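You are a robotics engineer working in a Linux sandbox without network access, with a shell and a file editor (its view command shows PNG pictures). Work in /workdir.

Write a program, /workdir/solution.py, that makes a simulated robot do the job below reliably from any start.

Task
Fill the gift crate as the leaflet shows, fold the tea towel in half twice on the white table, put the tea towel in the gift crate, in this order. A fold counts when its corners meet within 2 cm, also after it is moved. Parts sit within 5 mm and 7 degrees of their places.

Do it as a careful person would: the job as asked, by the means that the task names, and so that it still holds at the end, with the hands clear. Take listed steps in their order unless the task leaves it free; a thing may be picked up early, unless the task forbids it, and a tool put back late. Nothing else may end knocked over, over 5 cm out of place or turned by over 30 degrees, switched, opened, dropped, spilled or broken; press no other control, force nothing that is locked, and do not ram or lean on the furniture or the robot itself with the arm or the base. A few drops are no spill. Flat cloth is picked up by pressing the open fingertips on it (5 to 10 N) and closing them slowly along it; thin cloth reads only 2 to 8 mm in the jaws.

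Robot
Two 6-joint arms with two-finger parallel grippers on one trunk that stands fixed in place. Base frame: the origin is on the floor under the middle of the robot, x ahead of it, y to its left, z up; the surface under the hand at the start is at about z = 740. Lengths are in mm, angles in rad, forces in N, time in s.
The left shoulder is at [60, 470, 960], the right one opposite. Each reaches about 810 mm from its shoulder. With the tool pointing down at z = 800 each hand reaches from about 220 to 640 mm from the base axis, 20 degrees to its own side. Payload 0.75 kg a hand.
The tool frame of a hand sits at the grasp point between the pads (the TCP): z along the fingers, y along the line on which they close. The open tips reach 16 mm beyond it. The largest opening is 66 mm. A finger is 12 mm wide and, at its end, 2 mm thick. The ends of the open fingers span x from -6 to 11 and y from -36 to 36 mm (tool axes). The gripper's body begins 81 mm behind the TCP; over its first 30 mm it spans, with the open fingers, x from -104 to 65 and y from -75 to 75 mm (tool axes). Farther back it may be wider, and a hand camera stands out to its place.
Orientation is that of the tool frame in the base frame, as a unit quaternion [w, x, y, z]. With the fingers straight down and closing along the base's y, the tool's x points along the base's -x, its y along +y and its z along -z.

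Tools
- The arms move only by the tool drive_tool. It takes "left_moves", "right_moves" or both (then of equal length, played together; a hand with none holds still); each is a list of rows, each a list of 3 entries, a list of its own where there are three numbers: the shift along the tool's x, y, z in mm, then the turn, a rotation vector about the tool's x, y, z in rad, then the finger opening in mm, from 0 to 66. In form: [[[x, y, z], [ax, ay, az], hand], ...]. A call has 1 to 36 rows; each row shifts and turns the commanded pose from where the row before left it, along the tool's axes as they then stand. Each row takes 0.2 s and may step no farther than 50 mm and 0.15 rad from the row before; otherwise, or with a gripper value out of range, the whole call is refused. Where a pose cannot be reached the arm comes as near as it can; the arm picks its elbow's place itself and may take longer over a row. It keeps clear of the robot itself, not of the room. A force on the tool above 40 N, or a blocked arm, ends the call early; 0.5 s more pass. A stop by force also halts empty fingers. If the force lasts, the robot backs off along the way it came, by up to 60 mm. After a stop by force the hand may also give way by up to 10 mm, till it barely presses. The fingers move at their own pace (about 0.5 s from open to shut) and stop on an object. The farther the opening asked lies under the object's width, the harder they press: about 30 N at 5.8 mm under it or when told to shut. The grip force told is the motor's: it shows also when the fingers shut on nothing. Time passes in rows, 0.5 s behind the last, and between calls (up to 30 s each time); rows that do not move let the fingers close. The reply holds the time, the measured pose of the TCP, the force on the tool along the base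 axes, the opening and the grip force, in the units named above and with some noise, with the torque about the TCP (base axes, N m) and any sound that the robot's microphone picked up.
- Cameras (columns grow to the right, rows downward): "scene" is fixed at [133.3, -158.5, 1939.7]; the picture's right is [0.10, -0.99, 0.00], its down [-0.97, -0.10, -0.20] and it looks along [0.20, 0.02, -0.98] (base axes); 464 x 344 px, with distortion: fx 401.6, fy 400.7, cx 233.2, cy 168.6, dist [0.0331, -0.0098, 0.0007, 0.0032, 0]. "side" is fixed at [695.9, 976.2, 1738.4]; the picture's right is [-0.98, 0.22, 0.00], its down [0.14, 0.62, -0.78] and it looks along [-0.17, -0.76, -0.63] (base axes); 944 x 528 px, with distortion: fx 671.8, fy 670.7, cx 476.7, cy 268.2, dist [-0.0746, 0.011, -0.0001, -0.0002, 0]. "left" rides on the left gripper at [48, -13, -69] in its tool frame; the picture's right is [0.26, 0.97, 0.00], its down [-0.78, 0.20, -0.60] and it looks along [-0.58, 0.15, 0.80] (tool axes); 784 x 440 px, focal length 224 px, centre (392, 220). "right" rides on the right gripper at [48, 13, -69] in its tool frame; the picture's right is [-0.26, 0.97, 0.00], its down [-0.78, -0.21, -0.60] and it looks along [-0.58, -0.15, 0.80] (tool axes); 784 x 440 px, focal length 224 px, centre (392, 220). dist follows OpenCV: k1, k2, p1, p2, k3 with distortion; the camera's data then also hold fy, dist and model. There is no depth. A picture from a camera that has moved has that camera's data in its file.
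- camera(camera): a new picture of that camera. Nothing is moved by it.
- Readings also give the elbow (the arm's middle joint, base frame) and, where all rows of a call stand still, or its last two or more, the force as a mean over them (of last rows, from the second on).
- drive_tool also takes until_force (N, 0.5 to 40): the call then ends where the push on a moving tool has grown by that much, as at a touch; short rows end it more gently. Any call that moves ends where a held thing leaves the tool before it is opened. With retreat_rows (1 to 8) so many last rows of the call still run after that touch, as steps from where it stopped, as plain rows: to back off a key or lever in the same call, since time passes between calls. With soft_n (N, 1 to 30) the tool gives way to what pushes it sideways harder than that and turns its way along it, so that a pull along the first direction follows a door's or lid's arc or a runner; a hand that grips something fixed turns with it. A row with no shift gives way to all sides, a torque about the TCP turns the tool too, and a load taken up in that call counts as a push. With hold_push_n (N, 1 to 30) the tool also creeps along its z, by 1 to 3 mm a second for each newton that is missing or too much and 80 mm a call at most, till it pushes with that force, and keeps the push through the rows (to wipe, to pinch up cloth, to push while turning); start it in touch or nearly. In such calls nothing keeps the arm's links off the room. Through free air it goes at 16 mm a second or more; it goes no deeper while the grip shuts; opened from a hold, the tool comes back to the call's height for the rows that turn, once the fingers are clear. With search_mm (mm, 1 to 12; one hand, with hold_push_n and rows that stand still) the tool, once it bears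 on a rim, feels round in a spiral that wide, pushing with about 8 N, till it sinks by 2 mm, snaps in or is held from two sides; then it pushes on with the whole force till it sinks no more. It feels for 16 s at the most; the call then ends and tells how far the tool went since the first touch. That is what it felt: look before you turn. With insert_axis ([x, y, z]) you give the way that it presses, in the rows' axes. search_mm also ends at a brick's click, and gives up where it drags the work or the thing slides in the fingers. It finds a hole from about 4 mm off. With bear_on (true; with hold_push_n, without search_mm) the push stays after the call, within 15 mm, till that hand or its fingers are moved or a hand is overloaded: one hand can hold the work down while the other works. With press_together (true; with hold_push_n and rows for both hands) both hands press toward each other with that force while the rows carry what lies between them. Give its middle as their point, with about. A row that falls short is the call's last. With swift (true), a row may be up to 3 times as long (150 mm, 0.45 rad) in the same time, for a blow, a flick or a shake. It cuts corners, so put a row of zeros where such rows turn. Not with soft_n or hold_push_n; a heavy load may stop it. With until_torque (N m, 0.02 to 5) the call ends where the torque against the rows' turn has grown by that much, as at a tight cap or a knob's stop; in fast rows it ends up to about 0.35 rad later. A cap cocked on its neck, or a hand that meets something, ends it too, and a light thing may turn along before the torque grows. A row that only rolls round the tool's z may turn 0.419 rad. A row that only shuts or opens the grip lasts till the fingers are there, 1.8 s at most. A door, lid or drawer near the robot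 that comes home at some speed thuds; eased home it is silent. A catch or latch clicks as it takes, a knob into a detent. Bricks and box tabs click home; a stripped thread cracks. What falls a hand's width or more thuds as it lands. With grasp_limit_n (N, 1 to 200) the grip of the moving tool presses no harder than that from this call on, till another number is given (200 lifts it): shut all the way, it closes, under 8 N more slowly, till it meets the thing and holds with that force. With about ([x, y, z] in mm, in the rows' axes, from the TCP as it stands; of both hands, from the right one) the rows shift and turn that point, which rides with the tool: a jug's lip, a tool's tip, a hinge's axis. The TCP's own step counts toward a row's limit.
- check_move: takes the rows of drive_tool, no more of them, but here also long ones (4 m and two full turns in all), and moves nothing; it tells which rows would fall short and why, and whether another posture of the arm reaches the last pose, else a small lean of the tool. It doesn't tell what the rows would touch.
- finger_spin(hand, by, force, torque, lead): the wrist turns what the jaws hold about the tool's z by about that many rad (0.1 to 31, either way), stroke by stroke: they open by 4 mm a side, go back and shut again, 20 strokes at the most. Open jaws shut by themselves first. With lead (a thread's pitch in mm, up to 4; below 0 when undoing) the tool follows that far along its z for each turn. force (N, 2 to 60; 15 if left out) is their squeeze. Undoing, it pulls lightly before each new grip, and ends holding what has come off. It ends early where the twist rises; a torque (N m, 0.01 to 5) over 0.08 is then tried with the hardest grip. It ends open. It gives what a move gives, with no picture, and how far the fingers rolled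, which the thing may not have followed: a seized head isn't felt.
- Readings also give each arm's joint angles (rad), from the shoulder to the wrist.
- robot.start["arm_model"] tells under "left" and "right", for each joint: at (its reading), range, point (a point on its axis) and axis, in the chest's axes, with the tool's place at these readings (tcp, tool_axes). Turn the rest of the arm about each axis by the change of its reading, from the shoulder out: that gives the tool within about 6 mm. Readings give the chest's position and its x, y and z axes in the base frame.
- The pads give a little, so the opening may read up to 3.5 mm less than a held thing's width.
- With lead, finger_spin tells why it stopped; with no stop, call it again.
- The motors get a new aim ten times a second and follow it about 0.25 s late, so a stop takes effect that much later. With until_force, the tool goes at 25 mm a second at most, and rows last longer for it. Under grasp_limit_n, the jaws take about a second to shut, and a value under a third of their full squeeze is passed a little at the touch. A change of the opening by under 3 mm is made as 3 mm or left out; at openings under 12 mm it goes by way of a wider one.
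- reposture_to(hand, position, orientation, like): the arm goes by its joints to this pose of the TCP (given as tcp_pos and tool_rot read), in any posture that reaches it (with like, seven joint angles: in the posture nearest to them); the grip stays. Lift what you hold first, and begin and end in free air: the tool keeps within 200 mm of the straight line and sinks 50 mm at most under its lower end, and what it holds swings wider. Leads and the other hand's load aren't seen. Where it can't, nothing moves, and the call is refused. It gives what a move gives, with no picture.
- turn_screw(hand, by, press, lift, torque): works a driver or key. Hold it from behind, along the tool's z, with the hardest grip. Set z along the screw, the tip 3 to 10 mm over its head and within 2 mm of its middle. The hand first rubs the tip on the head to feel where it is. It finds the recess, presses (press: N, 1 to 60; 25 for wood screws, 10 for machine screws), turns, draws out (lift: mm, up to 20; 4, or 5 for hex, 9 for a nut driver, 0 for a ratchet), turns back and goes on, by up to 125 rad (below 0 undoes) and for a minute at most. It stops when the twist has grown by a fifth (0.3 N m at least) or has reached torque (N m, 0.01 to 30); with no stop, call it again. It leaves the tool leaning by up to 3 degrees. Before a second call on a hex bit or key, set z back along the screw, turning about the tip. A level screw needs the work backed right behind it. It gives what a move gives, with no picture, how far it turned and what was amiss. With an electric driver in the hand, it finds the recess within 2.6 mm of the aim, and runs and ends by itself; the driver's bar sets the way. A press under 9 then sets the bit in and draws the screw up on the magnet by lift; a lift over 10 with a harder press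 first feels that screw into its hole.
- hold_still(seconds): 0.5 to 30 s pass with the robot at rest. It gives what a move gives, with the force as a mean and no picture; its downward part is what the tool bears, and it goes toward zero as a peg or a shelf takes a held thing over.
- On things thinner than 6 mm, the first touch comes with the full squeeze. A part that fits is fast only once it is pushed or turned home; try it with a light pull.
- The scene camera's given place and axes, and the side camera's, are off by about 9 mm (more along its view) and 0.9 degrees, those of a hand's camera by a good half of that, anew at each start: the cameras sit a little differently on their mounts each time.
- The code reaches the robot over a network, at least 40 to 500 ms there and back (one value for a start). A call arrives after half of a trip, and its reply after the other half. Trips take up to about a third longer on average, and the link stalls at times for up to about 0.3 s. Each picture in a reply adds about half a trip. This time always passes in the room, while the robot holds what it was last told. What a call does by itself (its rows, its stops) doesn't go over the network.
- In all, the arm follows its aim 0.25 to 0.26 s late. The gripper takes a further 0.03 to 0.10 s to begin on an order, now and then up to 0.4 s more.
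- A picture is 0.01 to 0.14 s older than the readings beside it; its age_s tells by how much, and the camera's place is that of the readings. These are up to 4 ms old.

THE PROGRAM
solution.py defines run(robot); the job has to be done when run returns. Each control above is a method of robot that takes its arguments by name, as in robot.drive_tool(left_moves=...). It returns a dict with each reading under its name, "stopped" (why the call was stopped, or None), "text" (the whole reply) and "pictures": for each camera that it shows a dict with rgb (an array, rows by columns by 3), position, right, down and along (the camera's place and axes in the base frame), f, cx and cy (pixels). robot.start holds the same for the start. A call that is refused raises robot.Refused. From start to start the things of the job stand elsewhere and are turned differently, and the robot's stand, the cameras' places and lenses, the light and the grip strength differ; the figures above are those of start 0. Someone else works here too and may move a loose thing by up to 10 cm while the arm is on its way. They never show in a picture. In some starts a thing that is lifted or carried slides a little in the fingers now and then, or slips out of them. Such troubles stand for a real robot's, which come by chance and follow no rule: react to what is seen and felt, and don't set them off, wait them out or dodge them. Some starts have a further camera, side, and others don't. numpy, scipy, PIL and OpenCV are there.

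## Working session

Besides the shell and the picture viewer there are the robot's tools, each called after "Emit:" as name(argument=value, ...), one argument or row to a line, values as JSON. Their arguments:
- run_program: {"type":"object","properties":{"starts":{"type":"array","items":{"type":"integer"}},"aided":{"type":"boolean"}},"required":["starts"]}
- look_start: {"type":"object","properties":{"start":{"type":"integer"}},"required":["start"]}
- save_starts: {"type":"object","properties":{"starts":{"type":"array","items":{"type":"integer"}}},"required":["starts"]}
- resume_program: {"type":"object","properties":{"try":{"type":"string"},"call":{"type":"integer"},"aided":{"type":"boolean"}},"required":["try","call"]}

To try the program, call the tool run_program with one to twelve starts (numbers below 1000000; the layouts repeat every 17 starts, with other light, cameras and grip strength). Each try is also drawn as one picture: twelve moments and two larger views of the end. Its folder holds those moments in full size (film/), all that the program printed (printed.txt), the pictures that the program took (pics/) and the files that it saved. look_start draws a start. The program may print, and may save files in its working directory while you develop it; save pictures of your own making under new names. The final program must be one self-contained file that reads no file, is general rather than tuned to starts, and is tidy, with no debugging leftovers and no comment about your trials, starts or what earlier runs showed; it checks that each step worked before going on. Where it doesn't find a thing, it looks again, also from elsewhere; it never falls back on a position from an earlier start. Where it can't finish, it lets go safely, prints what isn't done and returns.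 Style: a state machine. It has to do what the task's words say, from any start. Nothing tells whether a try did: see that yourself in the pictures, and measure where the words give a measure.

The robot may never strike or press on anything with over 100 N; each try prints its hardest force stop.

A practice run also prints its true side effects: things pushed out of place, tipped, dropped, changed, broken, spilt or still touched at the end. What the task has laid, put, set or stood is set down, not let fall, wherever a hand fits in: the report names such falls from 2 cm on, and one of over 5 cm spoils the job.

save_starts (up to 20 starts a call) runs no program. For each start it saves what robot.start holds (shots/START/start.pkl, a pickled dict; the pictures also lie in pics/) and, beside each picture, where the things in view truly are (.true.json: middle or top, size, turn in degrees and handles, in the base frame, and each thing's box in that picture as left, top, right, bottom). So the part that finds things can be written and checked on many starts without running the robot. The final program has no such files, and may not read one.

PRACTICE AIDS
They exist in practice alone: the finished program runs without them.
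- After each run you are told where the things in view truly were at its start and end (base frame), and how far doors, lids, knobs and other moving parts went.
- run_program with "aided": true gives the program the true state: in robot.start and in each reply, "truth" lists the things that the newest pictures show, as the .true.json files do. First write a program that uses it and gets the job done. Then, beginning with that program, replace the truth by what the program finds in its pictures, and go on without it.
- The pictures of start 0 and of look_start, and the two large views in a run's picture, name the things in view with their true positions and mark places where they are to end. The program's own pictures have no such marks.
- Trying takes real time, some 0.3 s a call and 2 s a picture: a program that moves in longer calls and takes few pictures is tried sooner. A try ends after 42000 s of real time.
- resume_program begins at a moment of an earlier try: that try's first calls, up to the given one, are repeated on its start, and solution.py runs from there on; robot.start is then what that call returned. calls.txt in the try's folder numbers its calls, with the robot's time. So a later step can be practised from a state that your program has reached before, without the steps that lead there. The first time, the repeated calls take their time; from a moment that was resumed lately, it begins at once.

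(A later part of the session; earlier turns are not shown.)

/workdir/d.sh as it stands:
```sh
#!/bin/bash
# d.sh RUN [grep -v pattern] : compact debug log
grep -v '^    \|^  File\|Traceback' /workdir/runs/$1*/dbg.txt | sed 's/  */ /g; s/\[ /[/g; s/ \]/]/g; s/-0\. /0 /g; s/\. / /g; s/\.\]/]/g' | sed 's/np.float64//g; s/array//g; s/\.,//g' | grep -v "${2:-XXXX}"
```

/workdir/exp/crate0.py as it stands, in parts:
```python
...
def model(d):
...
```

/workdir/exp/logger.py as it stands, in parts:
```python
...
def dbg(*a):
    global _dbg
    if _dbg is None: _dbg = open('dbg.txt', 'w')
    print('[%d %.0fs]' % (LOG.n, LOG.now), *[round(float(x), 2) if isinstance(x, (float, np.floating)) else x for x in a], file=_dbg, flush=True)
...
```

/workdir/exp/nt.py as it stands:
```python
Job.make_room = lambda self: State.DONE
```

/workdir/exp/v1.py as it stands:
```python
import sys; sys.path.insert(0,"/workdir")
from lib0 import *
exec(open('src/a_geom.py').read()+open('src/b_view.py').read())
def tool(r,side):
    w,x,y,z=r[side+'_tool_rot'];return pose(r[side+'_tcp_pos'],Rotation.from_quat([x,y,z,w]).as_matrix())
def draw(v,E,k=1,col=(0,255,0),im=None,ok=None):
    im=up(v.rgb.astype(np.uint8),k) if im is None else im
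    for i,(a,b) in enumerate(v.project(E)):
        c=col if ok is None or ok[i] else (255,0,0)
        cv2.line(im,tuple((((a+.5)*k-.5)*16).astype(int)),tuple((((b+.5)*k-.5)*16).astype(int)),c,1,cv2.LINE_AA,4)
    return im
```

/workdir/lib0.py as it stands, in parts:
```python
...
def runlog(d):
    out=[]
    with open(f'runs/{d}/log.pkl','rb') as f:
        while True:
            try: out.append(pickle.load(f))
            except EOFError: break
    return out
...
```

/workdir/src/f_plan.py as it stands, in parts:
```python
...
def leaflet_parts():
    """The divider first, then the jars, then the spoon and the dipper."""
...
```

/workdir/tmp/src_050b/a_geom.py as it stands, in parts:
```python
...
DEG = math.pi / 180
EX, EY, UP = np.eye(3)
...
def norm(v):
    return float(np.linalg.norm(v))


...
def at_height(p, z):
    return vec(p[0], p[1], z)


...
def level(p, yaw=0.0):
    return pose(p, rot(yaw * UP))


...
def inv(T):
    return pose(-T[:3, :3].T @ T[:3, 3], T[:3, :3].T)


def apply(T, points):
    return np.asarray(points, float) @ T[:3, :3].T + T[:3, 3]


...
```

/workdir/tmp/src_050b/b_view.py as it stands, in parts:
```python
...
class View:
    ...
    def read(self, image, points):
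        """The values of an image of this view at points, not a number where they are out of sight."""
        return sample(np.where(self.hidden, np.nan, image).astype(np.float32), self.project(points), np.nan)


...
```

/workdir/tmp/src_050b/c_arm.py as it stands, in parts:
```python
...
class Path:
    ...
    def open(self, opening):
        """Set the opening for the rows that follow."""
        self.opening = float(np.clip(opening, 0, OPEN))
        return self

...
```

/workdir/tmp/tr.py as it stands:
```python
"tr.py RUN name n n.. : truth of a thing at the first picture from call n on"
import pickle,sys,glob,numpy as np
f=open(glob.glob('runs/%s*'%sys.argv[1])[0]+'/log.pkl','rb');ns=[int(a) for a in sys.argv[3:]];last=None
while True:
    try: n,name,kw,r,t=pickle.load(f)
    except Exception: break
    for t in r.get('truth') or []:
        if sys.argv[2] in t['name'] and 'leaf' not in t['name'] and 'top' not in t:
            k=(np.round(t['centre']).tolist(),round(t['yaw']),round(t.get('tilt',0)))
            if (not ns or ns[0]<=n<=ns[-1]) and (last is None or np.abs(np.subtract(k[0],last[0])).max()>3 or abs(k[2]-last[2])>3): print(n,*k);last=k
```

```bash
cd /workdir; ./d.sh 050_start143 ' off \|route\|lead' | awk -F'[][ ]' '$2>=225 && $2<=520' | grep -v "rec \|follow" | cut -c1-170 | head -90; python tmp/tr.py 050_start143 dipper 225 530 | head -20
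```

```text
[225 278s] crate left 64 0.76 [0.7 -0.2 0.5 0.1 0.1 -0.1]
[226 278s] crate right 76 0.87 [-0.2 -1.4 0.2 0.3 0 0]
[227 282s] verify spoon left 21 0.9 [-1.3 -2 0 -4.4 1.3 0.4] true [-1.3 -0.2 0.1 0 0]
[227 282s] verify spoon right 3 0.0 [-1.3 -2 0 -4.4 1.3 0.4] true [-1.3 -0.2 0.1 0 0]
[227 282s] == NEXT_PART
[227 282s] == PICK
[227 282s] pick dipper left [6 0 47]/75/w7
[229 286s] sight dipper 62 0.61 [4.1 -10.8 3 -0.2 0.6 0] err [-0.5 -6.2 3.5 0 0.6 0]
[232 288s] sight dipper 70 0.57 [-1.2 2.7 0.3 -0.5 -0.3 0.1] err [-1.7 -3.5 3.9 0 0.7 0]
[235 292s] closed 3.5 [1.2 0.3 -0.1 -0.1 0.2 0.4]
[237 293s] load left dipper 3.5 26 0.81 [1.5 0.9 -4.3 0.1 2.3 -0.9] err [-2.6 1.2 3.2 0 2.1 1] [5.2 -1.9 3.2]
[239 296s] DROPPED
[239 296s] == CARRY
[239 296s] == HAND_OVER
[239 296s] hand over [3 0 83]/25/w19 4.26 [360 -50 880] -2.09 3.14
[241 302s] TROUBLE HAND_OVER it is not in the fingers
[244 302s] == RESCUE_PART
[250 311s] == FIND_PART
[259 324s] confirm 0 [0.07 0.1] 0 [484.86 225.17 805.35] [0 -0.02 1] [-169.1 -17.8 58.4 0 1.1 85]
[263 331s] STOP right hand out of reach, approached as far as the arm can: row 6 (row 6: the arm would meet the robot's body; short by 4.0 mm and 0.087 rad)
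[264 331s] confirm 0 [0.39 0.16] 0 [231.14 -502.78 736.97] [-1 -0.02 -0.07] [-422.9 -745.8 -10 0 93.8 85]
[264 331s] confirm 18 [0.41 0.16] 0 [227.91 -496.81 753.28] [-0.99 -0.01 -0.12] [-426.1 -739.8 6.3 0 96.6 85]
[264 331s] confirm 36 [0.35 0.02] 0 [221.56 -484.35 788.6] [-1 0.02 0.07] [-432.4 -727.4 41.6 0 86.1 85]
[281 358s] confirm 0 [0.39 0.31] 0 [577.39 -498.1 741.5] [0.99 0.04 0.13] [-76.6 -741.1 -5.5 0 82.8 85]
[281 358s] confirm 18 [0.4 0.11] 0 [556.77 -492.75 761.45] [0.98 0.05 0.18] [-97.2 -735.7 14.5 0 79.4 85]
[281 358s] confirm 36 [0.28 0] 0 [539.81 -486.1 790.55] [1 0.02 0.06] [-114.2 -729.1 43.5 0 86.4 85]
[289 369s] confirm 0 [0.16 0.19] 0 [617.22 352.42 799.49] [0 -0.08 1] [-36.8 109.4 52.5 0 4.6 85]
[294 375s] confirm 0 [0.8 0.83] 0 [650.68 245.49 745.84] [0.98 0.19 0.06] [-3.3 2.5 -1.2 0 86.8 85]
[294 375s] confirm 18 [0.73 0.82] 0 [650.01 246.5 748.05] [0.98 0.2 0.08] [-4 3.5 1 0 85.3 85]
[294 375s] confirm 36 [0.47 0.68] 0 [624.59 248.26 759.23] [0.98 0.2 0.05] [-29.4 5.3 12.2 0 87 85]
[294 375s] found dipper 0.18 [-3.3 2.5 2.6 0 90 85]
[294 375s] == PICK
[294 375s] TROUBLE PICK no hand can take it
[297 375s] == RESCUE_PART
[303 384s] == FIND_PART
[310 392s] confirm 0 [0.22 0.27] 0 [616.87 355.36 799.6] [-0.01 -0.02 1] [-37.1 112.4 52.6 0 1.5 85]
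[315 398s] confirm 0 [0.8 0.83] 1 [650.77 245.42 745.81] [0.98 0.18 0.05] [-3.2 2.4 -1.2 0 87.1 85]
[315 398s] confirm 18 [0.68 0.83] 1 [650.2 246.73 748.58] [0.98 0.19 0.07] [-3.8 3.7 1.6 0 86.2 85]
[315 398s] confirm 36 [0.4 0.09] 0 [625.78 258.83 779.4] [0.98 0.19 0.02] [-28.2 15.8 32.4 0 88.7 85]
[315 398s] found dipper 0.27 [-3.2 2.4 2.6 0 90 85]
[315 398s] == PICK
[315 398s] TROUBLE PICK no hand can take it
[318 398s] == RESCUE_PART
[324 407s] == FIND_PART
[331 416s] confirm 0 [0.23 0.17] 0 [632.7 305.29 798.94] [0.01 0.04 1] [-21.3 62.3 51.9 0 2.4 85]
[336 422s] confirm 0 [0.71 0.85] 2 [651.65 245.94 746.71] [0.98 0.19 0.06] [-2.4 2.9 -0.3 0 86.3 85]
[336 422s] confirm 18 [0.69 0.85] 2 [650.2 246.67 748.55] [0.98 0.19 0.06] [-3.8 3.7 1.5 0 86.7 85]
[336 422s] confirm 36 [0.32 0.07] 0 [620.53 258.19 779.87] [0.99 0.17 0.01] [-33.5 15.2 32.9 0 89.7 85]
[336 422s] found dipper 0.38 [-2.4 2.9 2.6 0 90 85]
[336 422s] == PICK
[336 422s] TROUBLE PICK no hand can take it
[339 422s] == RESCUE_PART
[345 431s] == FIND_PART
[352 439s] confirm 0 [0.25 0.2] 0 [616.93 352.83 799.29] [-0.01 -0.07 1] [-37.1 109.8 52.3 0 4.2 85]
[357 445s] confirm 0 [0.81 0.82] 3 [650.71 245.12 745.06] [0.98 0.19 0.05] [-3.3 2.1 -1.9 0 87 85]
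[357 445s] confirm 18 [0.65 0.69] 3 [642.33 245.71 748.86] [0.98 0.2 0.08] [-11.7 2.7 1.9 0 85.3 85]
[357 445s] confirm 36 [0.4 0.09] 0 [626.38 258.66 778.58] [0.98 0.2 0.01] [-27.6 15.7 31.6 0 89.4 85]
[364 455s] confirm 0 [0.05 0.09] 0 [484.84 224.89 806.13] [0 -0.03 1] [-169.2 -18.1 59.1 0 1.6 85]
[368 462s] STOP right hand out of reach, approached as far as the arm can: row 6 (row 6: the arm would meet the robot's body; short by 4.0 mm and 0.087 rad)
[369 462s] confirm 0 [0.41 0.17] 0 [231.44 -502.87 737.12] [-1 -0.02 -0.07] [-422.6 -745.9 -9.9 0 93.9 85]
[369 462s] confirm 18 [0.42 0.16] 0 [227.8 -496.8 754.45] [-1 -0.01 -0.09] [-426.2 -739.8 7.4 0 95.1 85]
[369 462s] confirm 36 [0.37 0.02] 0 [223.34 -487.8 780.47] [-1 -0.02 -0.04] [-430.7 -730.8 33.5 0 92.4 85]
[383 480s] confirm 0 [0.41 0.45] 0 [462.4 212.02 735.67] [-0.99 -0.12 -0.05] [-191.6 -31 -11.3 0 93.1 85]
[383 480s] confirm 18 [0.54 0.31] 0 [461.62 219.29 763.07] [-0.98 -0.13 0.12] [-192.4 -23.7 16.1 0 82.9 85]
[383 480s] confirm 36 [0.49 0.48] 0 [439.27 222.99 784.88] [-0.98 -0.18 0.01] [-214.7 -20 37.9 0 89.6 85]
[400 504s] confirm 0 [0.51 0.13] 0 [758.86 -495.68 741.77] [0.99 0.05 0.11] [104.9 -738.7 -5.2 0 83.5 85]
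[400 504s] confirm 18 [0.44 0] 0 [742.62 -482.51 768.19] [0.99 0.06 0.11] [88.6 -725.5 21.2 0 83.6 85]
[400 504s] confirm 36 [0.26 0] 0 [729.43 -475.96 789.25] [0.99 -0.1 0.04] [75.4 -719 42.3 0 87.8 85]
[408 514s] confirm 0 [0.41 0.17] 0 [514.89 -498.63 742.7] [0.98 0.05 0.17] [-139.1 -741.6 -4.3 0 80.2 85]
[408 514s] confirm 18 [0.42 0.11] 0 [500.53 -494.33 758.1] [0.99 0.05 0.16] [-153.5 -737.3 11.1 0 80.6 85]
[408 514s] confirm 36 [0.32 0] 0 [487.38 -486.95 788.53] [1 0.01 0.04] [-166.6 -730 41.5 0 87.8 85]
[419 527s] confirm 0 [0.39 0.43] 0 [606.77 -499.21 736.26] [1 0 -0.01] [-47.2 -742.2 -10.7 0 90.5 85]
[419 527s] confirm 18 [0.41 0.44] 0 [573.18 -495.34 751.39] [1 0.01 0.03] [-80.8 -738.3 4.4 0 88.3 85]
[419 527s] confirm 36 [0.27 0.05] 0 [560.47 -490.96 771.94] [1 -0.01 -0.07] [-93.5 -734 24.9 0 93.8 85]
[419 527s] found dipper 0.43 [-3.3 2.1 2.6 0 90 85]
[419 527s] == PICK
[419 527s] TROUBLE PICK no hand can take it
[422 527s] == RESCUE_PART
[428 535s] == FIND_PART
[435 544s] confirm 0 [0.25 0.25] 0 [614.65 354.28 800.38] [-0.05 -0.05 1] [-39.4 111.3 53.4 0 4.1 85]
[440 550s] confirm 0 [0.73 0.82] 4 [650.59 246.37 747.99] [0.98 0.19 0.06] [-3.4 3.4 1 0 86.5 85]
[440 550s] confirm 18 [0.64 0.72] 4 [642.18 245.76 749.45] [0.98 0.2 0.08] [-11.8 2.8 2.5 0 85.4 85]
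[440 550s] confirm 36 [0.52 0.6] 0 [628.47 249.26 760.44] [0.98 0.19 0.04] [-25.5 6.3 13.4 0 87.7 85]
[447 559s] confirm 0 [0.08 0.1] 0 [485.29 224.44 805.68] [0 -0.03 1] [-168.7 -18.6 58.7 0 1.8 85]
[451 567s] STOP right hand out of reach, approached as far as the arm can: row 6 (row 6: the arm would meet the robot's body; short by 4.0 mm and 0.087 rad)
[452 567s] confirm 0 [0.4 0.16] 0 [232.2 -502.6 737.01] [-1 0 -0.01] [-421.8 -745.6 -10 0 90.7 85]
[452 567s] confirm 18 [0.41 0.02] 0 [225.91 -492.42 766] [-0.99 -0.03 -0.16] [-428.1 -735.4 19 0 99.1 85]
[452 567s] confirm 36 [0.37 0.02] 0 [221.9 -484.58 788.61] [-1 0.03 0.05] [-432.1 -727.6 41.6 0 87.2 85]
[466 585s] confirm 0 [0.41 0.47] 0 [462.31 211.49 736.95] [-0.99 -0.13 -0.06] [-191.7 -31.5 -10 0 93.2 85]
[466 585s] confirm 18 [0.53 0.28] 0 [461.77 219.66 763.41] [-0.98 -0.13 0.12] [-192.2 -23.3 16.4 0 83.4 85]
225 [634.0, 298.0, 800.0] -75 0
236 [636.0, 298.0, 847.0] -77 1
238 [603.0, 224.0, 858.0] -78 1
239 [654.0, 243.0, 747.0] 101 85
520 [656.0, 251.0, 748.0] 102 86
521 [655.0, 251.0, 788.0] 102 86
523 [345.0, 25.0, 913.0] -52 38
```

```bash
cd /workdir; grep -h "inspect" runs/050*/dbg.txt | cut -c1-600; grep TROUBLE runs/050*/dbg.txt | grep -v "TOWEL\|FOLD\|DIAG\|EDGE\|SPREAD\|TAKE_END" | cut -c10-120
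```

```text
[748 1258s] inspect 3061 [-100.26  -92.49   20.  ] [115.46  54.95  20.  ] [array([-0.2,  0. ,  0. ,  0. ,  0. ]), array([-1. ,  1.2, -0.5, 21. ,  0. ]), array([-0.5,  3.2, -0.5, 86. ,  0. ]), array([-2. ,  2.1, -0.5, 54. ,  0. ]), array([-1.9, -0.9, -0.5, 70. ,  0. ]), array([-1.5, -0.4,  0.1,  0. ,  0. ]), array([ -0.1,   1.6,   0.5, -48. ,   4. ])]
[799 1159s] inspect 3262 [-103.63 -115.55   20.  ] [117.96  54.    20.  ] [array([-0.4,  1. ,  0. ,  0. ,  0. ]), array([ -0.7,   0.1,  -0.5, -29. ,   0. ]), array([-0.2,  1. , -0.5, 29. ,  0. ]), array([ 1.3, -0.1, -0.5, -3. ,  0. ]), array([ 1.4,  0.9, -0.5, 65. ,  0. ]), array([-0.1, -0.2,  0.1,  0. ,  0. ]), array([ -1.1,  -1.2,   0.5, -12. ,   4. ])]
[841 1347s] inspect 3336 [-110.12 -128.85   20.  ] [108.66  59.79  20.  ] [array([ 1.2, -0. ,  0. ,  0. ,  0. ]), array([ 3.5, -0.5, -0.5, 63. ,  0. ]), array([ 3. ,  1.6, -0.5, -6. ,  0. ]), array([ 2.5, -1.3, -0.5, 38. ,  0. ]), array([ 6.4, -5.4, -0.5, 28. ,  0. ]), array([-0.5,  1.4,  0.1, -3. ,  0. ]), array([ -0. ,  -2.6,   0.5, -77. ,   4. ])]
[756 1080s] inspect 3095 [-111.46 -117.99   20.  ] [93.55 42.79 20.  ] [array([0.6, 0.6, 0. , 0. , 0. ]), array([ -1.2,  -0. ,  -0.5, -33. ,   0. ]), array([  1. ,   1.1,  -0.5, -51. ,   0. ]), array([-0.2, -0.4, -0.5, 37. ,  0. ]), array([  5.8,  -4.9,  -0.5, -70. ,   0. ]), array([1.3, 2.2, 0.1, 0. , 3. ]), array([ 0.8, -1.5,  0.5, 28. ,  3. ])]
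[673 1219s] inspect 3131 [-108.79 -110.62   20.  ] [125.5   59.53  20.  ] [array([-1. ,  0.2,  0. ,  0. ,  0. ]), array([  0.3,  -0.1,  -0.5, -84. ,   0. ]), array([-0.4,  1. , -0.5, 31. ,  0. ]), array([ 0.3,  2.4, -0.5, 23. ,  0. ]), array([ -1.9,   1.8,  -0.5, -51. ,   0. ]), array([-1.1,  0.3,  0.1, -1. ,  0. ]), array([-1.5, -0.6,  0.5, 62. ,  4. ])]
[1044 1510s] inspect 3189 [ -88.29 -123.99   20.  ] [121.67  48.8   20.  ] [array([-1.1,  0.3,  0. ,  0. ,  0. ]), array([ 2.8,  3.2, -0.5, 55. ,  0. ]), array([ 0.5,  3.6, -0.5, -2. ,  0. ]), array([ -3.8,   3.9,  -0.5, -10. ,   0. ]), array([ -4.5,   4.6,  -0.5, -63. ,   0. ]), array([ 0.4, -0.3,  0.1, -4. ,  0. ]), array([-0.6, -0.2, -0.5, 46. ,  0. ])]
[802 1546s] inspect 2928 [-114.86  -93.89   20.  ] [93.42 64.71 20.  ] [array([0.2, 0.1, 0. , 0. , 0. ]), array([ -3.7,  -4.6,  -0.5, -37. ,   0. ]), array([-1. , -0.6, -0.5, 23. ,  0. ]), array([ -2.9,   0.6,  -0.5, -42. ,   0. ]), array([ -1. ,   0.4,  -0.5, -73. ,   0. ]), array([-0.5, -1. ,  0.1,  4. ,  0. ]), array([  1.7,  -2.2,   0.5, -61. ,   4. ])]
[1074 1358s] inspect 2908 [-120.85 -113.29   20.  ] [97.55 58.07 20.  ] [array([0.6, 0.6, 0. , 0. , 0. ]), array([-0.5, -2.2, -0.5, -2. ,  0. ]), array([-2.1,  0.5, -0.5,  1. ,  0. ]), array([  1.1,   1.5,  -0.5, -64. ,   0. ]), array([ -1.8,  -1.8,  -0.5, -55. ,   0. ]), array([-0.1, -0.6,  0.1,  0. ,  0. ]), array([1142.8,    4.7, -787.5,  -90. ,   85. ])]
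[648 964s] inspect 3055 [-112.84 -114.56   20.  ] [106.86  45.66  20.  ] [array([1. , 0.4, 0. , 0. , 0. ]), array([ -1. ,  -1.2,  -0.5, -51. ,   0. ]), array([ 1.5,  1.8, -0.5, 35. ,  0. ]), array([  1.3,   0.5,  -0.5, -74. ,   0. ]), array([ 0.6,  0.2, -0.5, 74. ,  0. ]), array([-2. ,  0.2,  0.1,  0. ,  3. ]), array([ 0.6, -0.4,  0.5, 30. ,  0. ])]
[935 1731s] inspect 3148 [-107.   -129.82   20.  ] [112.85  54.88  20.  ] [array([0.2, 0.2, 0. , 0. , 0. ]), array([  1.5,   3. ,  -0.5, -79. ,   0. ]), array([ 1.4, -1.2, -0.5, 48. ,  0. ]), array([ 2.4, -5.3, -0.5, 65. ,  0. ]), array([  5.5,  -4.3,  -0.5, -76. ,   0. ]), array([-1.3,  0.1,  0.1, -4. ,  0. ]), array([-2.1, -2.9,  0.5, 53. ,  4. ])]
start137/dbg.txt:[39 52s] TROUBLE HAND_OVER it is not in the fingers
start137/dbg.txt:[94 121s] TROUBLE PLACE one end has missed its slot
start137/dbg.txt:[161 212s] TROUBLE PICK it is not where it was
start139/dbg.txt:[62 76s] TROUBLE PLACE one end has missed its slot
start139/dbg.txt:[136 163s] TROUBLE PICK stopped in row 4 (right hand): the held thing left the tool; the comma
start140/dbg.txt:[129 189s] TROUBLE PICK it is not where it was
start140/dbg.txt:[225 320s] TROUBLE HAND_OVER it is not in the fingers
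start141/dbg.txt:[167 209s] TROUBLE PICK stopped in row 4 (right hand): the held thing left the tool; the comma
start141/dbg.txt:[221 274s] TROUBLE PICK no hand can take it
start141/dbg.txt:[252 313s] TROUBLE PICK stopped in row 4 (right hand): the held thing left the tool; the comma
start143/dbg.txt:[241 302s] TROUBLE HAND_OVER it is not in the fingers
start143/dbg.txt:[294 375s] TROUBLE PICK no hand can take it
start143/dbg.txt:[315 398s] TROUBLE PICK no hand can take it
start143/dbg.txt:[336 422s] TROUBLE PICK no hand can take it
start143/dbg.txt:[419 527s] TROUBLE PICK no hand can take it
start145/dbg.txt:[244 291s] TROUBLE HAND_OVER the fingers missed it
start145/dbg.txt:[252 300s] TROUBLE RESCUE_PART it is not in the fingers
start145/dbg.txt:[338 392s] TROUBLE PICK the fingers missed it
start145/dbg.txt:[364 419s] TROUBLE PICK no hand can take it
start145/dbg.txt:[380 434s] TROUBLE PICK no hand can take it
start145/dbg.txt:[463 527s] TROUBLE PICK no hand can take it
start145/dbg.txt:[556 630s] TROUBLE PICK the fingers missed it
start145/dbg.txt:[634 717s] TROUBLE PICK no hand can take it
```

```bash
cd /workdir; cat > tmp/se.py <<'E'
"seat errors over time: prints changes"
exec(open('exp/v2.py').read())
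import re
NAMES = {'red jar': 'rhubarb sauce jar', 'purple jar': 'chia jam jar', 'yellow jar': 'maple syrup jar', 'green jar': 'chutney jar', 'divider': 'crate divider', 'spoon': 'jam spoon', 'dipper': 'syrup dipper'}
P=leaflet_parts()
for run in sorted(glob.glob('runs/%s*'%sys.argv[1])):
    d=run.split('/')[-1];L=open(run+'/dbg.txt').read().split('\n')
    S=[(int(re.match(r'\[(\d+)',l)[1]),l.split('== ')[1]) for l in L if '] == ' in l];last={};out=[]
    for n,name,kw,r,t in runlog(d):
        T={t['name']:t for t in r.get('truth') or [] if 'top' not in t}
        c=T.get('gift crate')
        if not c: continue
        C=level(at_height(c['centre'],740),c['yaw']*DEG)
        for p in P:
            t=T.get(NAMES[p.name])
            if not t: continue
            e=apply(inv(C@p.home),t['centre'])-p.model.high*UP/2
            if norm(e)>12 or abs(e[2])>1.2: last.pop(p.name,None); continue
            st=[s for k,s in S if k<n][-1]
            if st in('PLACE','CHECK_PART') and (p.name not in last or last[p.name][1]): last[p.name]=(e,True);continue
            if p.name in last:
                if norm(e-last[p.name][0])>2.2: out.append('%d %s %s %s->%s'%(n,st,p.name,last[p.name][0][:2].round(),e[:2].round()));last[p.name]=(e,False)
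                else: last[p.name]=(last[p.name][0],False)
    print(d[-3:],' '.join('%.1f'%norm(e[:2]) for e,_ in last.values()),'|','; '.join(out),flush=True)
E
timeout 500 python tmp/se.py 050
```

```text
136 0.2 1.6 3.2 2.9 2.1 1.6 1.6 | 
137 0.6 3.4 5.1 | 422 MAKE_ROOM spoon [-2. -0.]->[ 0. -1.]; 423 MAKE_ROOM red jar [-0. -2.]->[-3. -5.]; 423 MAKE_ROOM purple jar [ 1. -0.]->[-2. -3.]; 423 MAKE_ROOM spoon [ 0. -1.]->[2. 3.]; 423 MAKE_ROOM dipper [-1. -0.]->[3. 3.]; 1052 SECOND_FOLD spoon [2. 3.]->[0. 1.]; 1052 SECOND_FOLD dipper [3. 3.]->[1. 1.]; 1053 SECOND_FOLD yellow jar [-1.  1.]->[-3. -0.]; 1053 SECOND_FOLD green jar [-0.  3.]->[-2.  4.]
138 0.4 1.2 1.0 1.3 1.6 0.2 1.6 | 
139 0.8 2.0 1.6 2.7 3.1 0.8 2.1 | 326 PLACE green jar [2. 3.]->[3. 1.]; 343 PLACE green jar [3. 1.]->[2. 3.]
140 1.4 3.5 3.4 2.8 8.4 1.7 0.4 | 366 MAKE_ROOM green jar [-2.  0.]->[ 0. -1.]; 367 MAKE_ROOM red jar [ 0. -2.]->[ 3. -0.]; 367 MAKE_ROOM purple jar [1. 2.]->[3. 2.]; 367 MAKE_ROOM yellow jar [2. 1.]->[ 2. -1.]; 367 MAKE_ROOM green jar [ 0. -1.]->[ 6. -5.]; 367 MAKE_ROOM dipper [-0.  0.]->[-0. -3.]; 848 RETURN_CRATE dipper [-0. -3.]->[0. 0.]; 849 RETURN_CRATE spoon [-0. -1.]->[-1.  1.]
141 1.2 5.5 4.3 4.3 3.4 1.7 0.5 | 208 PLACE yellow jar [-1.  1.]->[-3.  0.]; 213 PLACE yellow jar [-3.  0.]->[-0. -0.]; 365 MAKE_ROOM spoon [-1.  2.]->[1. 2.]; 365 MAKE_ROOM dipper [3. 1.]->[1. 2.]; 366 MAKE_ROOM dipper [1. 2.]->[ 1. -1.]; 763 RETURN_CRATE spoon [1. 2.]->[-1.  2.]; 764 RETURN_CRATE red jar [-0.  0.]->[4. 4.]; 764 RETURN_CRATE purple jar [1. 1.]->[3. 3.]; 764 RETURN_CRATE yellow jar [-0. -0.]->[-3.  3.]; 764 RETURN_CRATE green jar [ 5. -4.]->[-0.  3.]; 764 RETURN_CRATE dipper [ 1. -1.]->[1. 2.]; 765 RETURN_CRATE dipper [1. 2.]->[ 0. -1.]
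142 1.0 0.3 1.1 2.4 2.7 1.1 1.6 | 
143 1.4 4.2 4.6 5.4 6.4 1.3 3.4 | 567 MAKE_ROOM red jar [-1. -1.]->[3. 3.]; 567 MAKE_ROOM yellow jar [0. 0.]->[-4.  4.]; 567 MAKE_ROOM green jar [-0. -0.]->[-4.  5.]; 1051 RETURN_CRATE purple jar [-0.  2.]->[0. 5.]; 1052 RETURN_CRATE dipper [ 0. -1.]->[-2. -0.]; 1053 RETURN_CRATE dipper [-2. -0.]->[-3. -2.]
144 1.6 3.6 2.2 2.7 5.9 1.1 1.4 | 280 MAKE_ROOM red jar [-1. -4.]->[-4. -5.]; 280 MAKE_ROOM purple jar [1. 0.]->[-1. -1.]; 809 RETURN_CRATE dipper [ 0. -2.]->[ 1. -0.]; 810 RETURN_CRATE divider [ 1. -1.]->[1. 1.]; 810 RETURN_CRATE red jar [-4. -5.]->[-2. -3.]; 810 RETURN_CRATE purple jar [-1. -1.]->[2. 0.]; 810 RETURN_CRATE yellow jar [-1.  1.]->[3. 1.]; 810 RETURN_CRATE green jar [-1.  0.]->[ 6. -0.]
145 0.8 2.2 2.2 1.8 2.5 0.6 | 
146 1.1 1.1 2.3 1.4 0.6 2.0 0.7 | 632 STOW dipper [1. 2.]->[-1.  0.]
147 1.8 4.8 1.9 4.9 0.7 2.2 | 319 MAKE_ROOM spoon [ 3. -0.]->[-1. -0.]; 320 MAKE_ROOM purple jar [4. 1.]->[ 1. -1.]; 320 MAKE_ROOM yellow jar [0. 3.]->[ 2. -4.]; 320 MAKE_ROOM green jar [ 2. -0.]->[ 5. -4.]; 320 MAKE_ROOM dipper [-0.  2.]->[-2. -3.]; 942 RETURN_CRATE divider [ 2. -1.]->[-2.  0.]; 942 RETURN_CRATE red jar [2. 1.]->[2. 4.]; 944 RETURN_CRATE dipper [-2. -3.]->[ 2. -1.]
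```

```bash
cd /workdir; ls runs/050_start140 | head -20; grep -h "site\|slide" runs/050*/dbg.txt runs/049*/dbg.txt | cut -c1-150 | head -70; grep -rl "out of place" runs --include=*.txt | head; cat tmp/fs.sh; sed -n 1,60p tmp/fake.py
```

```text
calls.txt
cp.pkl
dbg.txt
film
film.png
im
log.pkl
pics
printed.txt
solution.py
views.pkl
[275 397s] site [ 260. -100.  740.] 237.15 -343.51
[415 521s] site [302.   0. 740.] 298.16 -92.14
[417 522s] slide [   0.   -142.86    0.  ] -92.61 [426.0, -231.0, 760.0]
[426 538s] slide [ 5.48 -1.18  0.  ] -92.61 [417.0, -374.0, 760.0]
[1047 1612s] slide [  5.48 141.68   0.  ] -92.61 [417.0, -374.0, 760.0]
[1056 1630s] slide [4.02 0.02 0.  ] -92.51 [422.0, -231.0, 761.0]
[272 331s] site [299.  20. 740.] 223.84 -196.54
[350 406s] site [305.   0. 740.] 346.95 -222.98
[359 505s] site [254.   0. 740.] 331.5 -122.27
[361 507s] slide [   0.   -112.73    0.  ] 92.26 [425.0, -262.0, 760.0]
[370 523s] slide [1.93 1.82 0.  ] 92.25 [425.0, -378.0, 760.0]
[843 1349s] slide [  1.93 114.56   0.  ] 92.25 [425.0, -378.0, 760.0]
[852 1366s] slide [-4.75  1.27  0.  ] 91.19 [431.0, -263.0, 760.0]
[357 435s] site [254.   0. 740.] 279.37 -49.56
[359 437s] slide [   0.   -185.44    0.  ] -172.39 [404.0, -199.0, 760.0]
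[368 454s] slide [-0.6  -1.53  0.  ] -172.39 [405.0, -382.0, 760.0]
[758 1082s] slide [ -0.6  183.91   0.  ] -172.39 [405.0, -382.0, 760.0]
[767 1099s] slide [-7.36 -1.01  0.  ] -172.13 [409.0, -199.0, 760.0]
[337 527s] site [299.  20. 740.] 292.76 -202.89
[559 709s] site [302. -50. 740.] 239.92 -68.19
[561 711s] slide [   0.   -216.81    0.  ] -6.4 [448.0, -217.0, 760.0]
[570 727s] slide [0.94 0.15 0.  ] -6.41 [442.0, -433.0, 760.0]
[1046 1511s] slide [  4.9  217.26   0.  ] -5.41 [442.0, -433.0, 760.0]
[1055 1528s] slide [-2.49 -2.37  0.  ] -5.31 [453.0, -216.0, 760.0]
[272 454s] site [257.   0. 740.] 233.91 -165.41
[274 457s] slide [  0.   -69.59   0.  ] -101.65 [441.0, -321.0, 760.0]
[283 474s] slide [2.04 0.38 0.  ] -101.65 [434.0, -393.0, 760.0]
[804 1548s] slide [ 2.04 69.97  0.  ] -101.65 [434.0, -393.0, 760.0]
[813 1566s] slide [4.49 5.7  0.  ] -100.62 [436.0, -327.0, 760.0]
[639 720s] site [254.  10. 740.] 279.5 -206.16
[290 372s] site [254.   0. 740.] 250.97 -229.54
[312 488s] site [299.   0. 740.] 302.83 -51.73
[314 490s] slide [   0.   -183.27    0.  ] 87.91 [420.0, -190.0, 760.0]
[323 508s] slide [ 2.64 -0.74  0.  ] 87.22 [421.0, -374.0, 760.0]
[937 1733s] slide [  2.64 182.53   0.  ] 87.22 [421.0, -374.0, 760.0]
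[946 1753s] slide [ 1.02 -3.58  0.  ] 86.69 [425.0, -188.0, 760.0]
[290 340s] site [299.   0. 740.] 301.92 -86.93
[292 342s] slide [   0.   -148.07    0.  ] -91.94 [434.0, -227.0, 760.0]
[300 356s] slide [1.16 1.   0.  ] -91.94 [428.0, -376.0, 760.0]
[450 591s] slide [  1.16 149.07   0.  ] -91.94 [428.0, -376.0, 760.0]
[459 608s] slide [ 2.28 -0.64  0.  ] -90.04 [428.0, -225.0, 760.0]
[369 430s] site [296. -50. 740.] 236.6 -72.67
[371 432s] slide [   0.   -212.33    0.  ] -6.27 [448.0, -220.0, 760.0]
[380 448s] slide [-0.08 -3.51  0.  ] -6.26 [445.0, -428.0, 760.0]
[760 1010s] slide [ -0.08 208.83   0.  ] -6.26 [445.0, -428.0, 760.0]
[769 1025s] slide [ 0.1  -0.52  0.  ] -5.42 [449.0, -220.0, 760.0]
[464 612s] site [ 257. -100.  740.] 239.37 -355.15
[342 490s] site [299.  20. 740.] 219.91 -199.0
[576 710s] site [302.   0. 740.] 347.58 -220.6
[372 456s] site [257.   0. 740.] 279.86 -54.92
[374 457s] slide [   0.   -180.08    0.  ] -176.72 [390.0, -194.0, 760.0]
[382 474s] slide [2.78 1.32 0.  ] -176.71 [389.0, -374.0, 760.0]
[579 770s] slide [  2.78 181.4    0.  ] -176.71 [389.0, -374.0, 760.0]
[588 788s] slide [-3.95 -2.94  0.  ] -176.2 [394.0, -190.0, 760.0]
[599 675s] site [305.  20. 740.] 291.95 -201.31
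[345 465s] site [254. -10. 740.] 243.21 -167.49
[347 467s] slide [  0.   -77.51   0.  ] -101.79 [440.0, -321.0, 760.0]
[356 480s] slide [8.43 2.26 0.  ] -100.09 [432.0, -399.0, 760.0]
[500 721s] slide [ 8.43 79.78  0.  ] -100.09 [432.0, -399.0, 760.0]
[509 736s] slide [-1.22  3.1   0.  ] -100.09 [438.0, -323.0, 760.0]
[334 482s] site [254.   0. 740.] 249.9 -229.26
[391 455s] site [254.   0. 740.] 264.37 -112.85
[393 456s] slide [   0.   -122.15    0.  ] 85.34 [421.0, -257.0, 760.0]
[402 470s] slide [ 0.94 -1.56  0.  ] 85.34 [420.0, -379.0, 760.0]
[578 744s] slide [  0.94 120.58   0.  ] 85.34 [420.0, -379.0, 760.0]
[587 759s] slide [-0.39 -2.39  0.  ] 84.86 [424.0, -255.0, 760.0]
[255 338s] site [302.  10. 740.] 248.11 -206.16
[298 387s] site [254.   0. 740.] 247.33 -18.01
[300 389s] slide [   0.   -216.99    0.  ] 10.13 [467.0, -173.0, 760.0]
[309 406s] slide [ 0.52 -4.13  0.  ] 10.14 [465.0, -388.0, 760.0]
(SHOW='pick,hand over' EXP=exp/nt.py python3 tmp/fake.py $1 0 1 2 3 4 5 6 7 8 > tmp/o1.txt 2>&1 &  SHOW='pick,hand over' EXP=exp/nt.py python3 tmp/fake.py $1 9 10 11 12 13 14 15 16 > tmp/o2.txt 2>&1; wait); cat tmp/o1.txt tmp/o2.txt | grep -v "The crate is\|pick .* jar right\|pick divider\|w6 \|\[('" | sed 's/hand over/HO/; s/pick //' | awk '{ if ($1=="HO") printf "[HO %s] ", substr($0, index($0,"]/")+2, 10); else if ($2=="DONE" || $0 ~ /cpu/) print $0; else {gsub(/ +/," "); printf "%s ", substr($0,1,44)} }' | cut -c1-230
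"dry run of the whole job against a kinematic stand-in (no pictures): tests planning and code paths"
exec(open('exp/v2.py').read()); exec(open('exp/dev.py').read())
import time,traceback,sys,os
LAY=pickle.load(open('tmp/lay.pkl','rb'));LF=pickle.load(open('tmp/leaf.pkl','rb'))
LF[1]=dict(centre=(779,146,873),yaw=-90);LF[10]=dict(centre=(737,65,873),yaw=-87)
V='-v' in sys.argv
def dbg(*a):
    if a[0]=='TROUBLE': print('   ',[(x.name,x.lineno) for x in traceback.extract_tb(a[2].__traceback__)][1:4])
    if V or a[0] in (os.environ.get('SHOW','').split(',')) or a[0] in ('TROUBLE','trail','site','set aside','slide','block to','unreachable','HIT','  scoop'): print('  ',*a)
def checkpoint(j): dbg('==',j.state.name)
gaps=seat_err=stack=lambda *a:0
class F: pass
class RB:
    Refused=type("R",(Exception,),{})
    truth={}
    def camera(s,camera): pass
import os
if os.environ.get('EXP'): exec(open(os.environ['EXP']).read())
def go(s):
    global LOG,own
    LOG=r=RB();r.start,th=load(0);job=Job(r);b=job.bench;l=LAY[s];th=load(s)[1];r.truth={'tea towel':0};r.rows=0
    def run(*paths,**o):
        n=max((len(p.rows) for p in paths),default=0);r.rows+=n+4;worst=99
        for i in range(n):
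            for p in paths:
                if not p.rows: continue
                a=p.arm;old=a.command;a.command,a.opening,a.aim,a.trim,a.play=p.rows[min(i,len(p.rows)-1)];a.joints=a.aim;a.reading=a.links(a.aim)[2]
                g=gap(old,a.command);assert norm(g[:3])<150 and norm(g[3:])<.45,g
                a.width=max(a.opening,r.w.get(a,8 if job.state.name in('MAKE_ROOM','RETURN_CRATE') else 2))
                c=clearance(hand(round(a.width)),a.pose,b.things(job.packer.part)+[(hand(round(b.other(a).width)),b.other(a).pose),(ROOM,pose(-12*UP))],5)
                worst=min(worst,c)
                if c<0 and V: print('     hit',a.side,i,n,round(c),a.pose[:3,3].round(),[k for k,o in enumerate(b.things(job.packer.part)+[(hand(round(b.other(a).width)),b.other(a).pose)]) if clearance(hand(round(a.width)),a.pose,[o],5)<0])
        if worst<-3.5: dbg('HIT',job.state.name,round(worst),job.packer.part and job.packer.part.name)
    r.w={};b.run=run
    def look(arm=None,alone=False):
        v=F();v.arm=arm;v.hidden=0;v.cover=lambda *a:0;return v
    b.look=look;b.check_load=b.look_at_crate=b.follow_crate=lambda *a:None
    ci=job.packer.close_in
    def close_in(arm,part,grip,*a): r.w[arm]=grip.width;return ci(arm,part,grip,*a)
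    job.packer.close_in=close_in;job.packer.sight=lambda arm,part,belief:belief
    pd=job.packer.put_down
    def put_down(*a): pd(*a);r.w={}
    job.packer.put_down=put_down
    def cp(*a): r.w={};return True
    job.packer.seated=cp
    b.marks[CRATE]=b.survey.landmark(l['C']);t=LF[s];b.fixtures={HOLDER:l['H'],LEAFLET:level(at_height(t['centre'],740),(t['yaw']+90)*DEG)@pose((-96,0,0)),BLOCK:l['B']}
    t=th['white table_top']['top'];b.edges=(t[0]-310,t[1]+445);c=np.array(th['tea towel']['corners']);c[:,2]=740;b.heap=[(Solid(np.vstack([c,(c+c.mean(0))/2+55*UP])),pose())]
    for p in b.parts: p.pose=l['B']@IN_BLOCK if p.name=='divider' else l['H']@IN_HOLDER[p.name] if p.name in IN_HOLDER else l[p.name]
    f=job.folder
    def patch(v):
        n=job.state.name;S=f.site
        if n=='LIFT_TOWEL': return np.vstack([c,c*.9+.1*c.mean(0)])
        if n=='TAKE_EDGE': return np.array([S+(5,35,0),S+(5,140,0)])
        if n=='SECOND_FOLD' and f.yaws: X=tips(b.left)[0]+210;return np.array([(X,S[1],740),(X,S[1]+100,740)])
        if n=='SPREAD': return np.array([S+(5,0,0),S+(5,100,0)])
        if n=='STOW': return np.array([k.tip+75*EX for k in f.corners])
        return np.array([k.tip+d*EX for k in f.corners for d in (0,210 if n=='FIRST_FOLD' else 150)])
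    f.patch=patch;b.towel_points=lambda v,area=None,*a,**k:np.zeros((1,3)) if area is None else np.tile(np.r_[np.mean(area,0),745],(400,1))
    def own(): return np.zeros((1,3))
    f.corner_in=lambda v,e,r=0:(e,True)
```

```bash
cd /workdir; ./d.sh 050_start141 ' off \|route\|lead' | awk -F'[][ ]' '$2>=158 && $2<=262' | grep -v "rec \|follow\|sink\|crate " | cut -c1-170 | head -60; python tmp/tr.py 050_start141 chutney 150 265 | head -20; cat src/d_rig.py | sed -n 95,210p
```

```text
[158 198s] == CHECK_PART
[159 198s] verify yellow jar right 26 0.69 [-1.9 -0.1 -0.4 -0.1 0 0] true [-0.6 0.7 -0.5 38 0]
[159 198s] == NEXT_PART
[159 198s] == PICK
[159 198s] pick green jar right [4 0 46]/45/w44
[161 202s] sight green jar 36 0.89 [1 1.9 -0.6 -0.6 0.6 0.1] err [0.9 1.6 -0.1 0 0.8 0]
[164 204s] sight green jar 38 0.82 [-0.5 -1.2 0.6 -0.1 0.5 0.1] err [0.3 0.4 0.5 0 1.3 0]
[166 207s] closed 44.1 [1 0.8 -0.5 0 0.2 0.3]
[167 209s] STOP stopped in row 4 (right hand): the held thing left the tool; the commanded pose is now the measured one
[167 209s] TROUBLE PICK stopped in row 4 (right hand): the held thing left the tool; the commanded pose is now the measured one
[170 209s] == RESCUE_PART
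[176 218s] == FIND_PART
[183 227s] confirm 0 [0.95 0.95] 0 [593.53 29.29 768.24] [0.02 -0.02 1] [-0.5 0.3 0.2 0 1.5 0]
[183 227s] confirm 18 [0.95 0.95] 0 [593.44 29.41 768.33] [0.02 -0.02 1] [-0.6 0.4 0.3 0 1.6 0]
[183 227s] confirm 36 [0.41 0.05] 0 [570.23 61.63 794.26] [0.18 -0.1 0.98] [-23.8 32.6 26.3 0 11.9 0]
[183 227s] found green jar 0.05 [-1 0.9 0.5 0 0 0]
[183 227s] == PICK
[183 227s] pick green jar right [5 0 47]/55/w44
[186 235s] sight green jar 36 0.89 [1 0.9 -0.7 -0.2 0.9 0.1] err [0 1.8 -0.2 0 0.9 0]
[189 238s] sight green jar 38 0.77 [-1.1 -1.1 0.4 -0.2 0.4 0] err [-1.1 0.6 0.2 0 1.3 0]
[192 242s] closed 43.7 [0.5 0 -1.1 0.2 0.1 0.2]
[194 243s] load right green jar 43.7 23 0.8 [0.4 -0.1 0.3 -0.4 4.3 0.6] err [-2.2 0.1 -0.6 0 6.1 1] [1.7 -1.5 -0.6]
[194 243s] == CARRY
[194 243s] == PLACE
[194 243s] place green jar 7.32
[196 249s] load right green jar 43.7 16 0.7 [1.7 0.1 -3.3 0.1 1.3 -0.1] err [-2.4 2.8 0.2 0 2.3 5] [1.5 -4 0.2]
[200 252s] load right green jar 43.7 15 0.71 [0.4 0.2 -0.5 0 0.4 0.1] err [-2.8 3.7 -0.3 0 0.6 7] [1.8 -5 -0.3]
[212 264s] load right green jar 44.1 17 0.39 [-0.4 -0.6 0.4 -0.2 4.8 0.3] err [-4 5.1 -1.7 0 4.5 17] [2.6 -0.1 -1.7]
[212 264s] centre [0.01 -0.45 0] [-1.6 -1.4 4.5 -67 17]
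[214 267s] == CHECK_PART
[215 267s] verify green jar right 36 0.39 [-2.2 6.7 6.8 -0.3 -0.1 -0] true [0 -3.1 4.5 -68 17]
[219 272s] verify green jar right 15 0.69 [-2 -6.6 -0.9 0.2 0 0] true [0 -3.1 4.5 -68 17]
[219 272s] verify green jar right 11 0.17 [0.1 -8.1 2.2 0.3 0.1 0] true [0 -3.1 4.5 -68 17]
[221 274s] verify green jar right 13 0.13 [7 5.8 -8.6 -0.1 0.2 -0] true [0 -3.1 4.5 -68 17]
[221 274s] verify green jar right 22 0.26 [7.6 5.4 -8.8 -0.1 0.1 -0] true [0 -3.1 4.5 -68 17]
[221 274s] NOT SEATED
[221 274s] == PICK
[221 274s] TROUBLE PICK no hand can take it
[224 274s] == RESCUE_PART
[230 285s] == FIND_PART
[237 293s] confirm 0 [0.34 0.08] 0 [326.56 -295.15 767.29] [-0.66 -0.73 0.16] [4.6 11.9 -11.7 0 80.9 17]
[237 293s] confirm 18 [0.37 0.25] 0 [329.45 -293.48 788.86] [-0.48 -0.84 0.25] [7.4 13.5 9.9 0 75.6 17]
[237 293s] confirm 36 [0.23 0.37] 0 [320.45 -289.2 809.38] [-0.6 -0.79 0.11] [-1.6 17.8 30.4 0 83.5 17]
[244 301s] confirm 0 [0.8 0.6] 0 [319.89 -301.49 779.85] [-0.01 0 1] [-2.1 5.5 0.8 0 0.5 17]
[244 301s] confirm 18 [0.78 0.57] 0 [318.51 -302.2 783.25] [-0.01 0.04 1] [-3.5 4.8 4.2 0 2.1 17]
[244 301s] confirm 36 [0.73 0.55] 0 [316.92 -301.29 786.9] [-0.01 0 1] [-5.1 5.7 7.9 0 0.5 17]
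[244 301s] found green jar 0.3 [-1.9 5.6 -4.5 0 0 17]
[244 301s] == PICK
[244 301s] pick green jar right [0 0 44]/0/w44
[246 306s] sight green jar 36 0.54 [-1.4 -2.3 0.2 -0.1 -0.1 0] err [-3.3 3.3 -4.3 0 0.1 17]
[249 308s] sight green jar 38 0.37 [0.4 0 0.2 -0.2 -0.3 -0.1] err [-2.9 3.3 -4 0 0.5 17]
[251 311s] closed 44.1 [0.8 0 -1.5 0.1 -0.1 -0.1]
[252 313s] STOP stopped in row 4 (right hand): the held thing left the tool; the commanded pose is now the measured one
[252 313s] TROUBLE PICK stopped in row 4 (right hand): the held thing left the tool; the commanded pose is now the measured one
[255 313s] == RESCUE_PART
[261 321s] == CHECK_PART
[262 321s] verify green jar right 0 0.0 [0 0 0 0 0 -0] true [5 -3.8 -0.5 -69 0]
150 [584.0, 21.0, 768.0] -155 0
167 [594.0, 29.0, 768.0] -156 0
193 [593.0, 27.0, 812.0] -156 1
195 [322.0, -298.0, 847.0] 121 5
197 [325.0, -301.0, 826.0] 121 7
199 [321.0, -307.0, 823.0] 121 7
204 [323.0, -306.0, 816.0] 121 7
205 [324.0, -307.0, 811.0] 121 8
206 [322.0, -307.0, 806.0] 121 8
207 [323.0, -305.0, 794.0] 120 17
208 [322.0, -306.0, 782.0] 120 17
252 [317.0, -307.0, 774.0] 119 0
            self.survey.register(arm, ARM_SPREAD)
            self.anchor(arm)
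            self.seat_camera(self.view(arm, robot.start["pictures"][arm.side]), 1.0)

    def anchor(self, arm):
        """The fingertips lie within some millimetres of where they are read."""
        q, tip = arm.joints, arm.reading[:3, 3]
        self.survey.add([arm], lambda error: (apply(arm.deviation(q, error), tip) - tip) / 5)

    def seat_camera(self, view, scale=0.3):
        """Learn from the fingers in a picture how the hand's camera sits."""
        arm = view.arm
        seat = arm.camera
        outline = np.concatenate([pieces(a, b, 5) for a, b in FINGER_EDGES])
        one, other = fingers([outline], arm.width)
        edges = np.concatenate([one, other[:, ::-1]])
        fit = EdgeFit(View(view.picture, seat), lambda x: apply(seat @ inv(nudged(seat, x)), edges),
                      LIGHTER, ARM_SPREAD[11:] * scale, contrast=0.1)
        if fit.share > 0.5:
            found = nudged(seat, fit.x)
            scaled = whitener(3 * fit.info, 10 * ARM_SPREAD[11:], np.diag(0.03 * ARM_SPREAD[11:]))
            self.survey.add([arm], lambda error: scaled @ gap(found, nudged(arm.seat, error[11:])))

    def view(self, arm, picture, alone=False):
        view = View(picture, tints=self.tints[arm])
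        told = view.T
        view.arm, view.picture = arm, picture
        if arm is None:
            view.owner, view.placed = self.scene, lambda error: nudged(told, error)
        else:
            q, reading = arm.joints, told @ inv(arm.seat)
            view.owner = arm
            view.placed = lambda error: arm.deviation(q, error) @ reading @ nudged(arm.seat, error[11:])
            arm.reading = reading
        view.T = view.placed(view.owner.error)
        for other in [arm] if alone else self.arms:
            view.hidden |= view.cover(other.parts()[:4 if other is arm else None], 1 if arm is None else 2)
        return view

    def look(self, arm=None, alone=False):
        """A new picture from an arm's camera, or from the scene camera; `alone` if the other arm hides nothing."""
        name = "scene" if arm is None else arm.side
        return self.view(arm, self.robot.camera(camera=name)["pictures"][name], alone)

    def sighted(self, view, mark, fit):
        """Tell the survey that a rigid fit in this view shows the landmark."""
        blur = np.r_[(fit.pose[:3, 3] - view.eye) * 0.8 / fit.size, 0, 0, 0]
        scaled = whitener(fit.info, np.r_[50, 50, 50, 0.3, 0.3, 0.3], np.vstack([np.diag(SIGHTING_NOISE), blur]))
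        quarters = round(heading((inv(mark.first) @ fit.pose)[:3, 0]) / (math.pi / 2))
        before, after = inv(fit.pivot) @ view.T, level((0, 0, 0), quarters * math.pi / 2) @ inv(fit.pose) @ fit.pivot
        placed = view.placed

        def residual(camera_error, mark_error):
            return scaled @ gap(np.eye(4), before @ inv(placed(camera_error)) @ mark.placed(mark_error) @ after)
        self.survey.add([view.owner, mark], residual)
        corrected = view.placed(view.owner.error)
        fit.pose, view.T = corrected @ inv(view.T) @ fit.pose, corrected

    def run(self, *paths, **options):
        """Play paths together. Returns None, or why they were stopped; the paths then keep the rows that are left."""
        paths = [path for path in paths if path.rows]
        total = max((len(path.rows) for path in paths), default=0)
        for first in range(0, total, 36):
            moves, swift, states = {}, False, {}
            for path in paths:
                rows = [path.rows[min(i, len(path.rows) - 1)] for i in range(first, min(first + 36, total))]
                steps = [inv(before) @ row[0] for before, row in zip([path.arm.command] + [row[0] for row in rows], rows)]
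                steps = [(step[:3, 3], rotvec(step[:3, :3])) for step in steps]
                swift |= any(norm(shift) > 49.9 or norm(turn) > 0.149 for shift, turn in steps)
                moves[path.arm.side + "_moves"] = [[np.round(shift, 4).tolist(), np.round(turn, 6).tolist(), row[1]]
                                                   for (shift, turn), row in zip(steps, rows)]
                states[path.arm] = rows[-1]
            reply = self.robot.drive_tool(**moves, **options, **({"swift": True} if swift else {}))
            for arm, state in states.items():
                arm.command, arm.opening, arm.aim, arm.trim, arm.play = state
            for arm in self.arms:
                arm.read(reply)
            if reply["stopped"]:
                dbg('STOP', reply["stopped"])  # DEV
                row = re.search(r"row (\d+)", reply["stopped"])
                for path in paths:
                    path.arm.rest()
                    path.rows = path.rows[first + (int(row[1]) - 1 if row else 36):] or path.rows[-1:]
                return reply["stopped"]
            if "out of reach" in reply["text"]:
                dbg('STOP', re.search(".*out of reach.*", reply["text"])[0])  # DEV
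                for path in paths:
                    path.arm.rest()
                    with contextlib.suppress(self.robot.Refused):
                        self.align(path.arm)
                if any(norm(gap(path.end, path.arm.pose)[:3]) > 20 for path in paths):
                    return "it is out of reach"
        return None

    def align(self, arm):
        """Send the arm to where it is by an absolute pose, so that its commanded pose is known."""
        x, y, z, w = Rotation.from_matrix(arm.reading[:3, :3]).as_quat()
        like = np.insert(arm.joints * arm.signs, 2, 0)
        reply = self.robot.reposture_to(hand=arm.side, position=arm.reading[:3, 3].tolist(),
                                        orientation=[w, x, y, z], like=like.tolist())
        arm.rest()
        arm.read(reply)

    def settle(self, *arms, within=1.5, tries=2):
        """Make up for sag and friction until the arms stand at their goals."""
        for _ in range(tries):
            dbg('   off', *[g6(gap(arm.goal, arm.pose)) for arm in arms])  # DEV
            astray = [arm for arm in arms if norm(gap(arm.pose, arm.goal) * (1, 1, 0.5, 50, 50, 100)) > within]
            if not astray:
                return
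            self.move(*(Path(arm).correct().wait(1) for arm in astray))

    def move(self, *paths, **options):
        stopped = self.run(*paths, **options)
        if stopped:
            raise Trouble(stopped)
```

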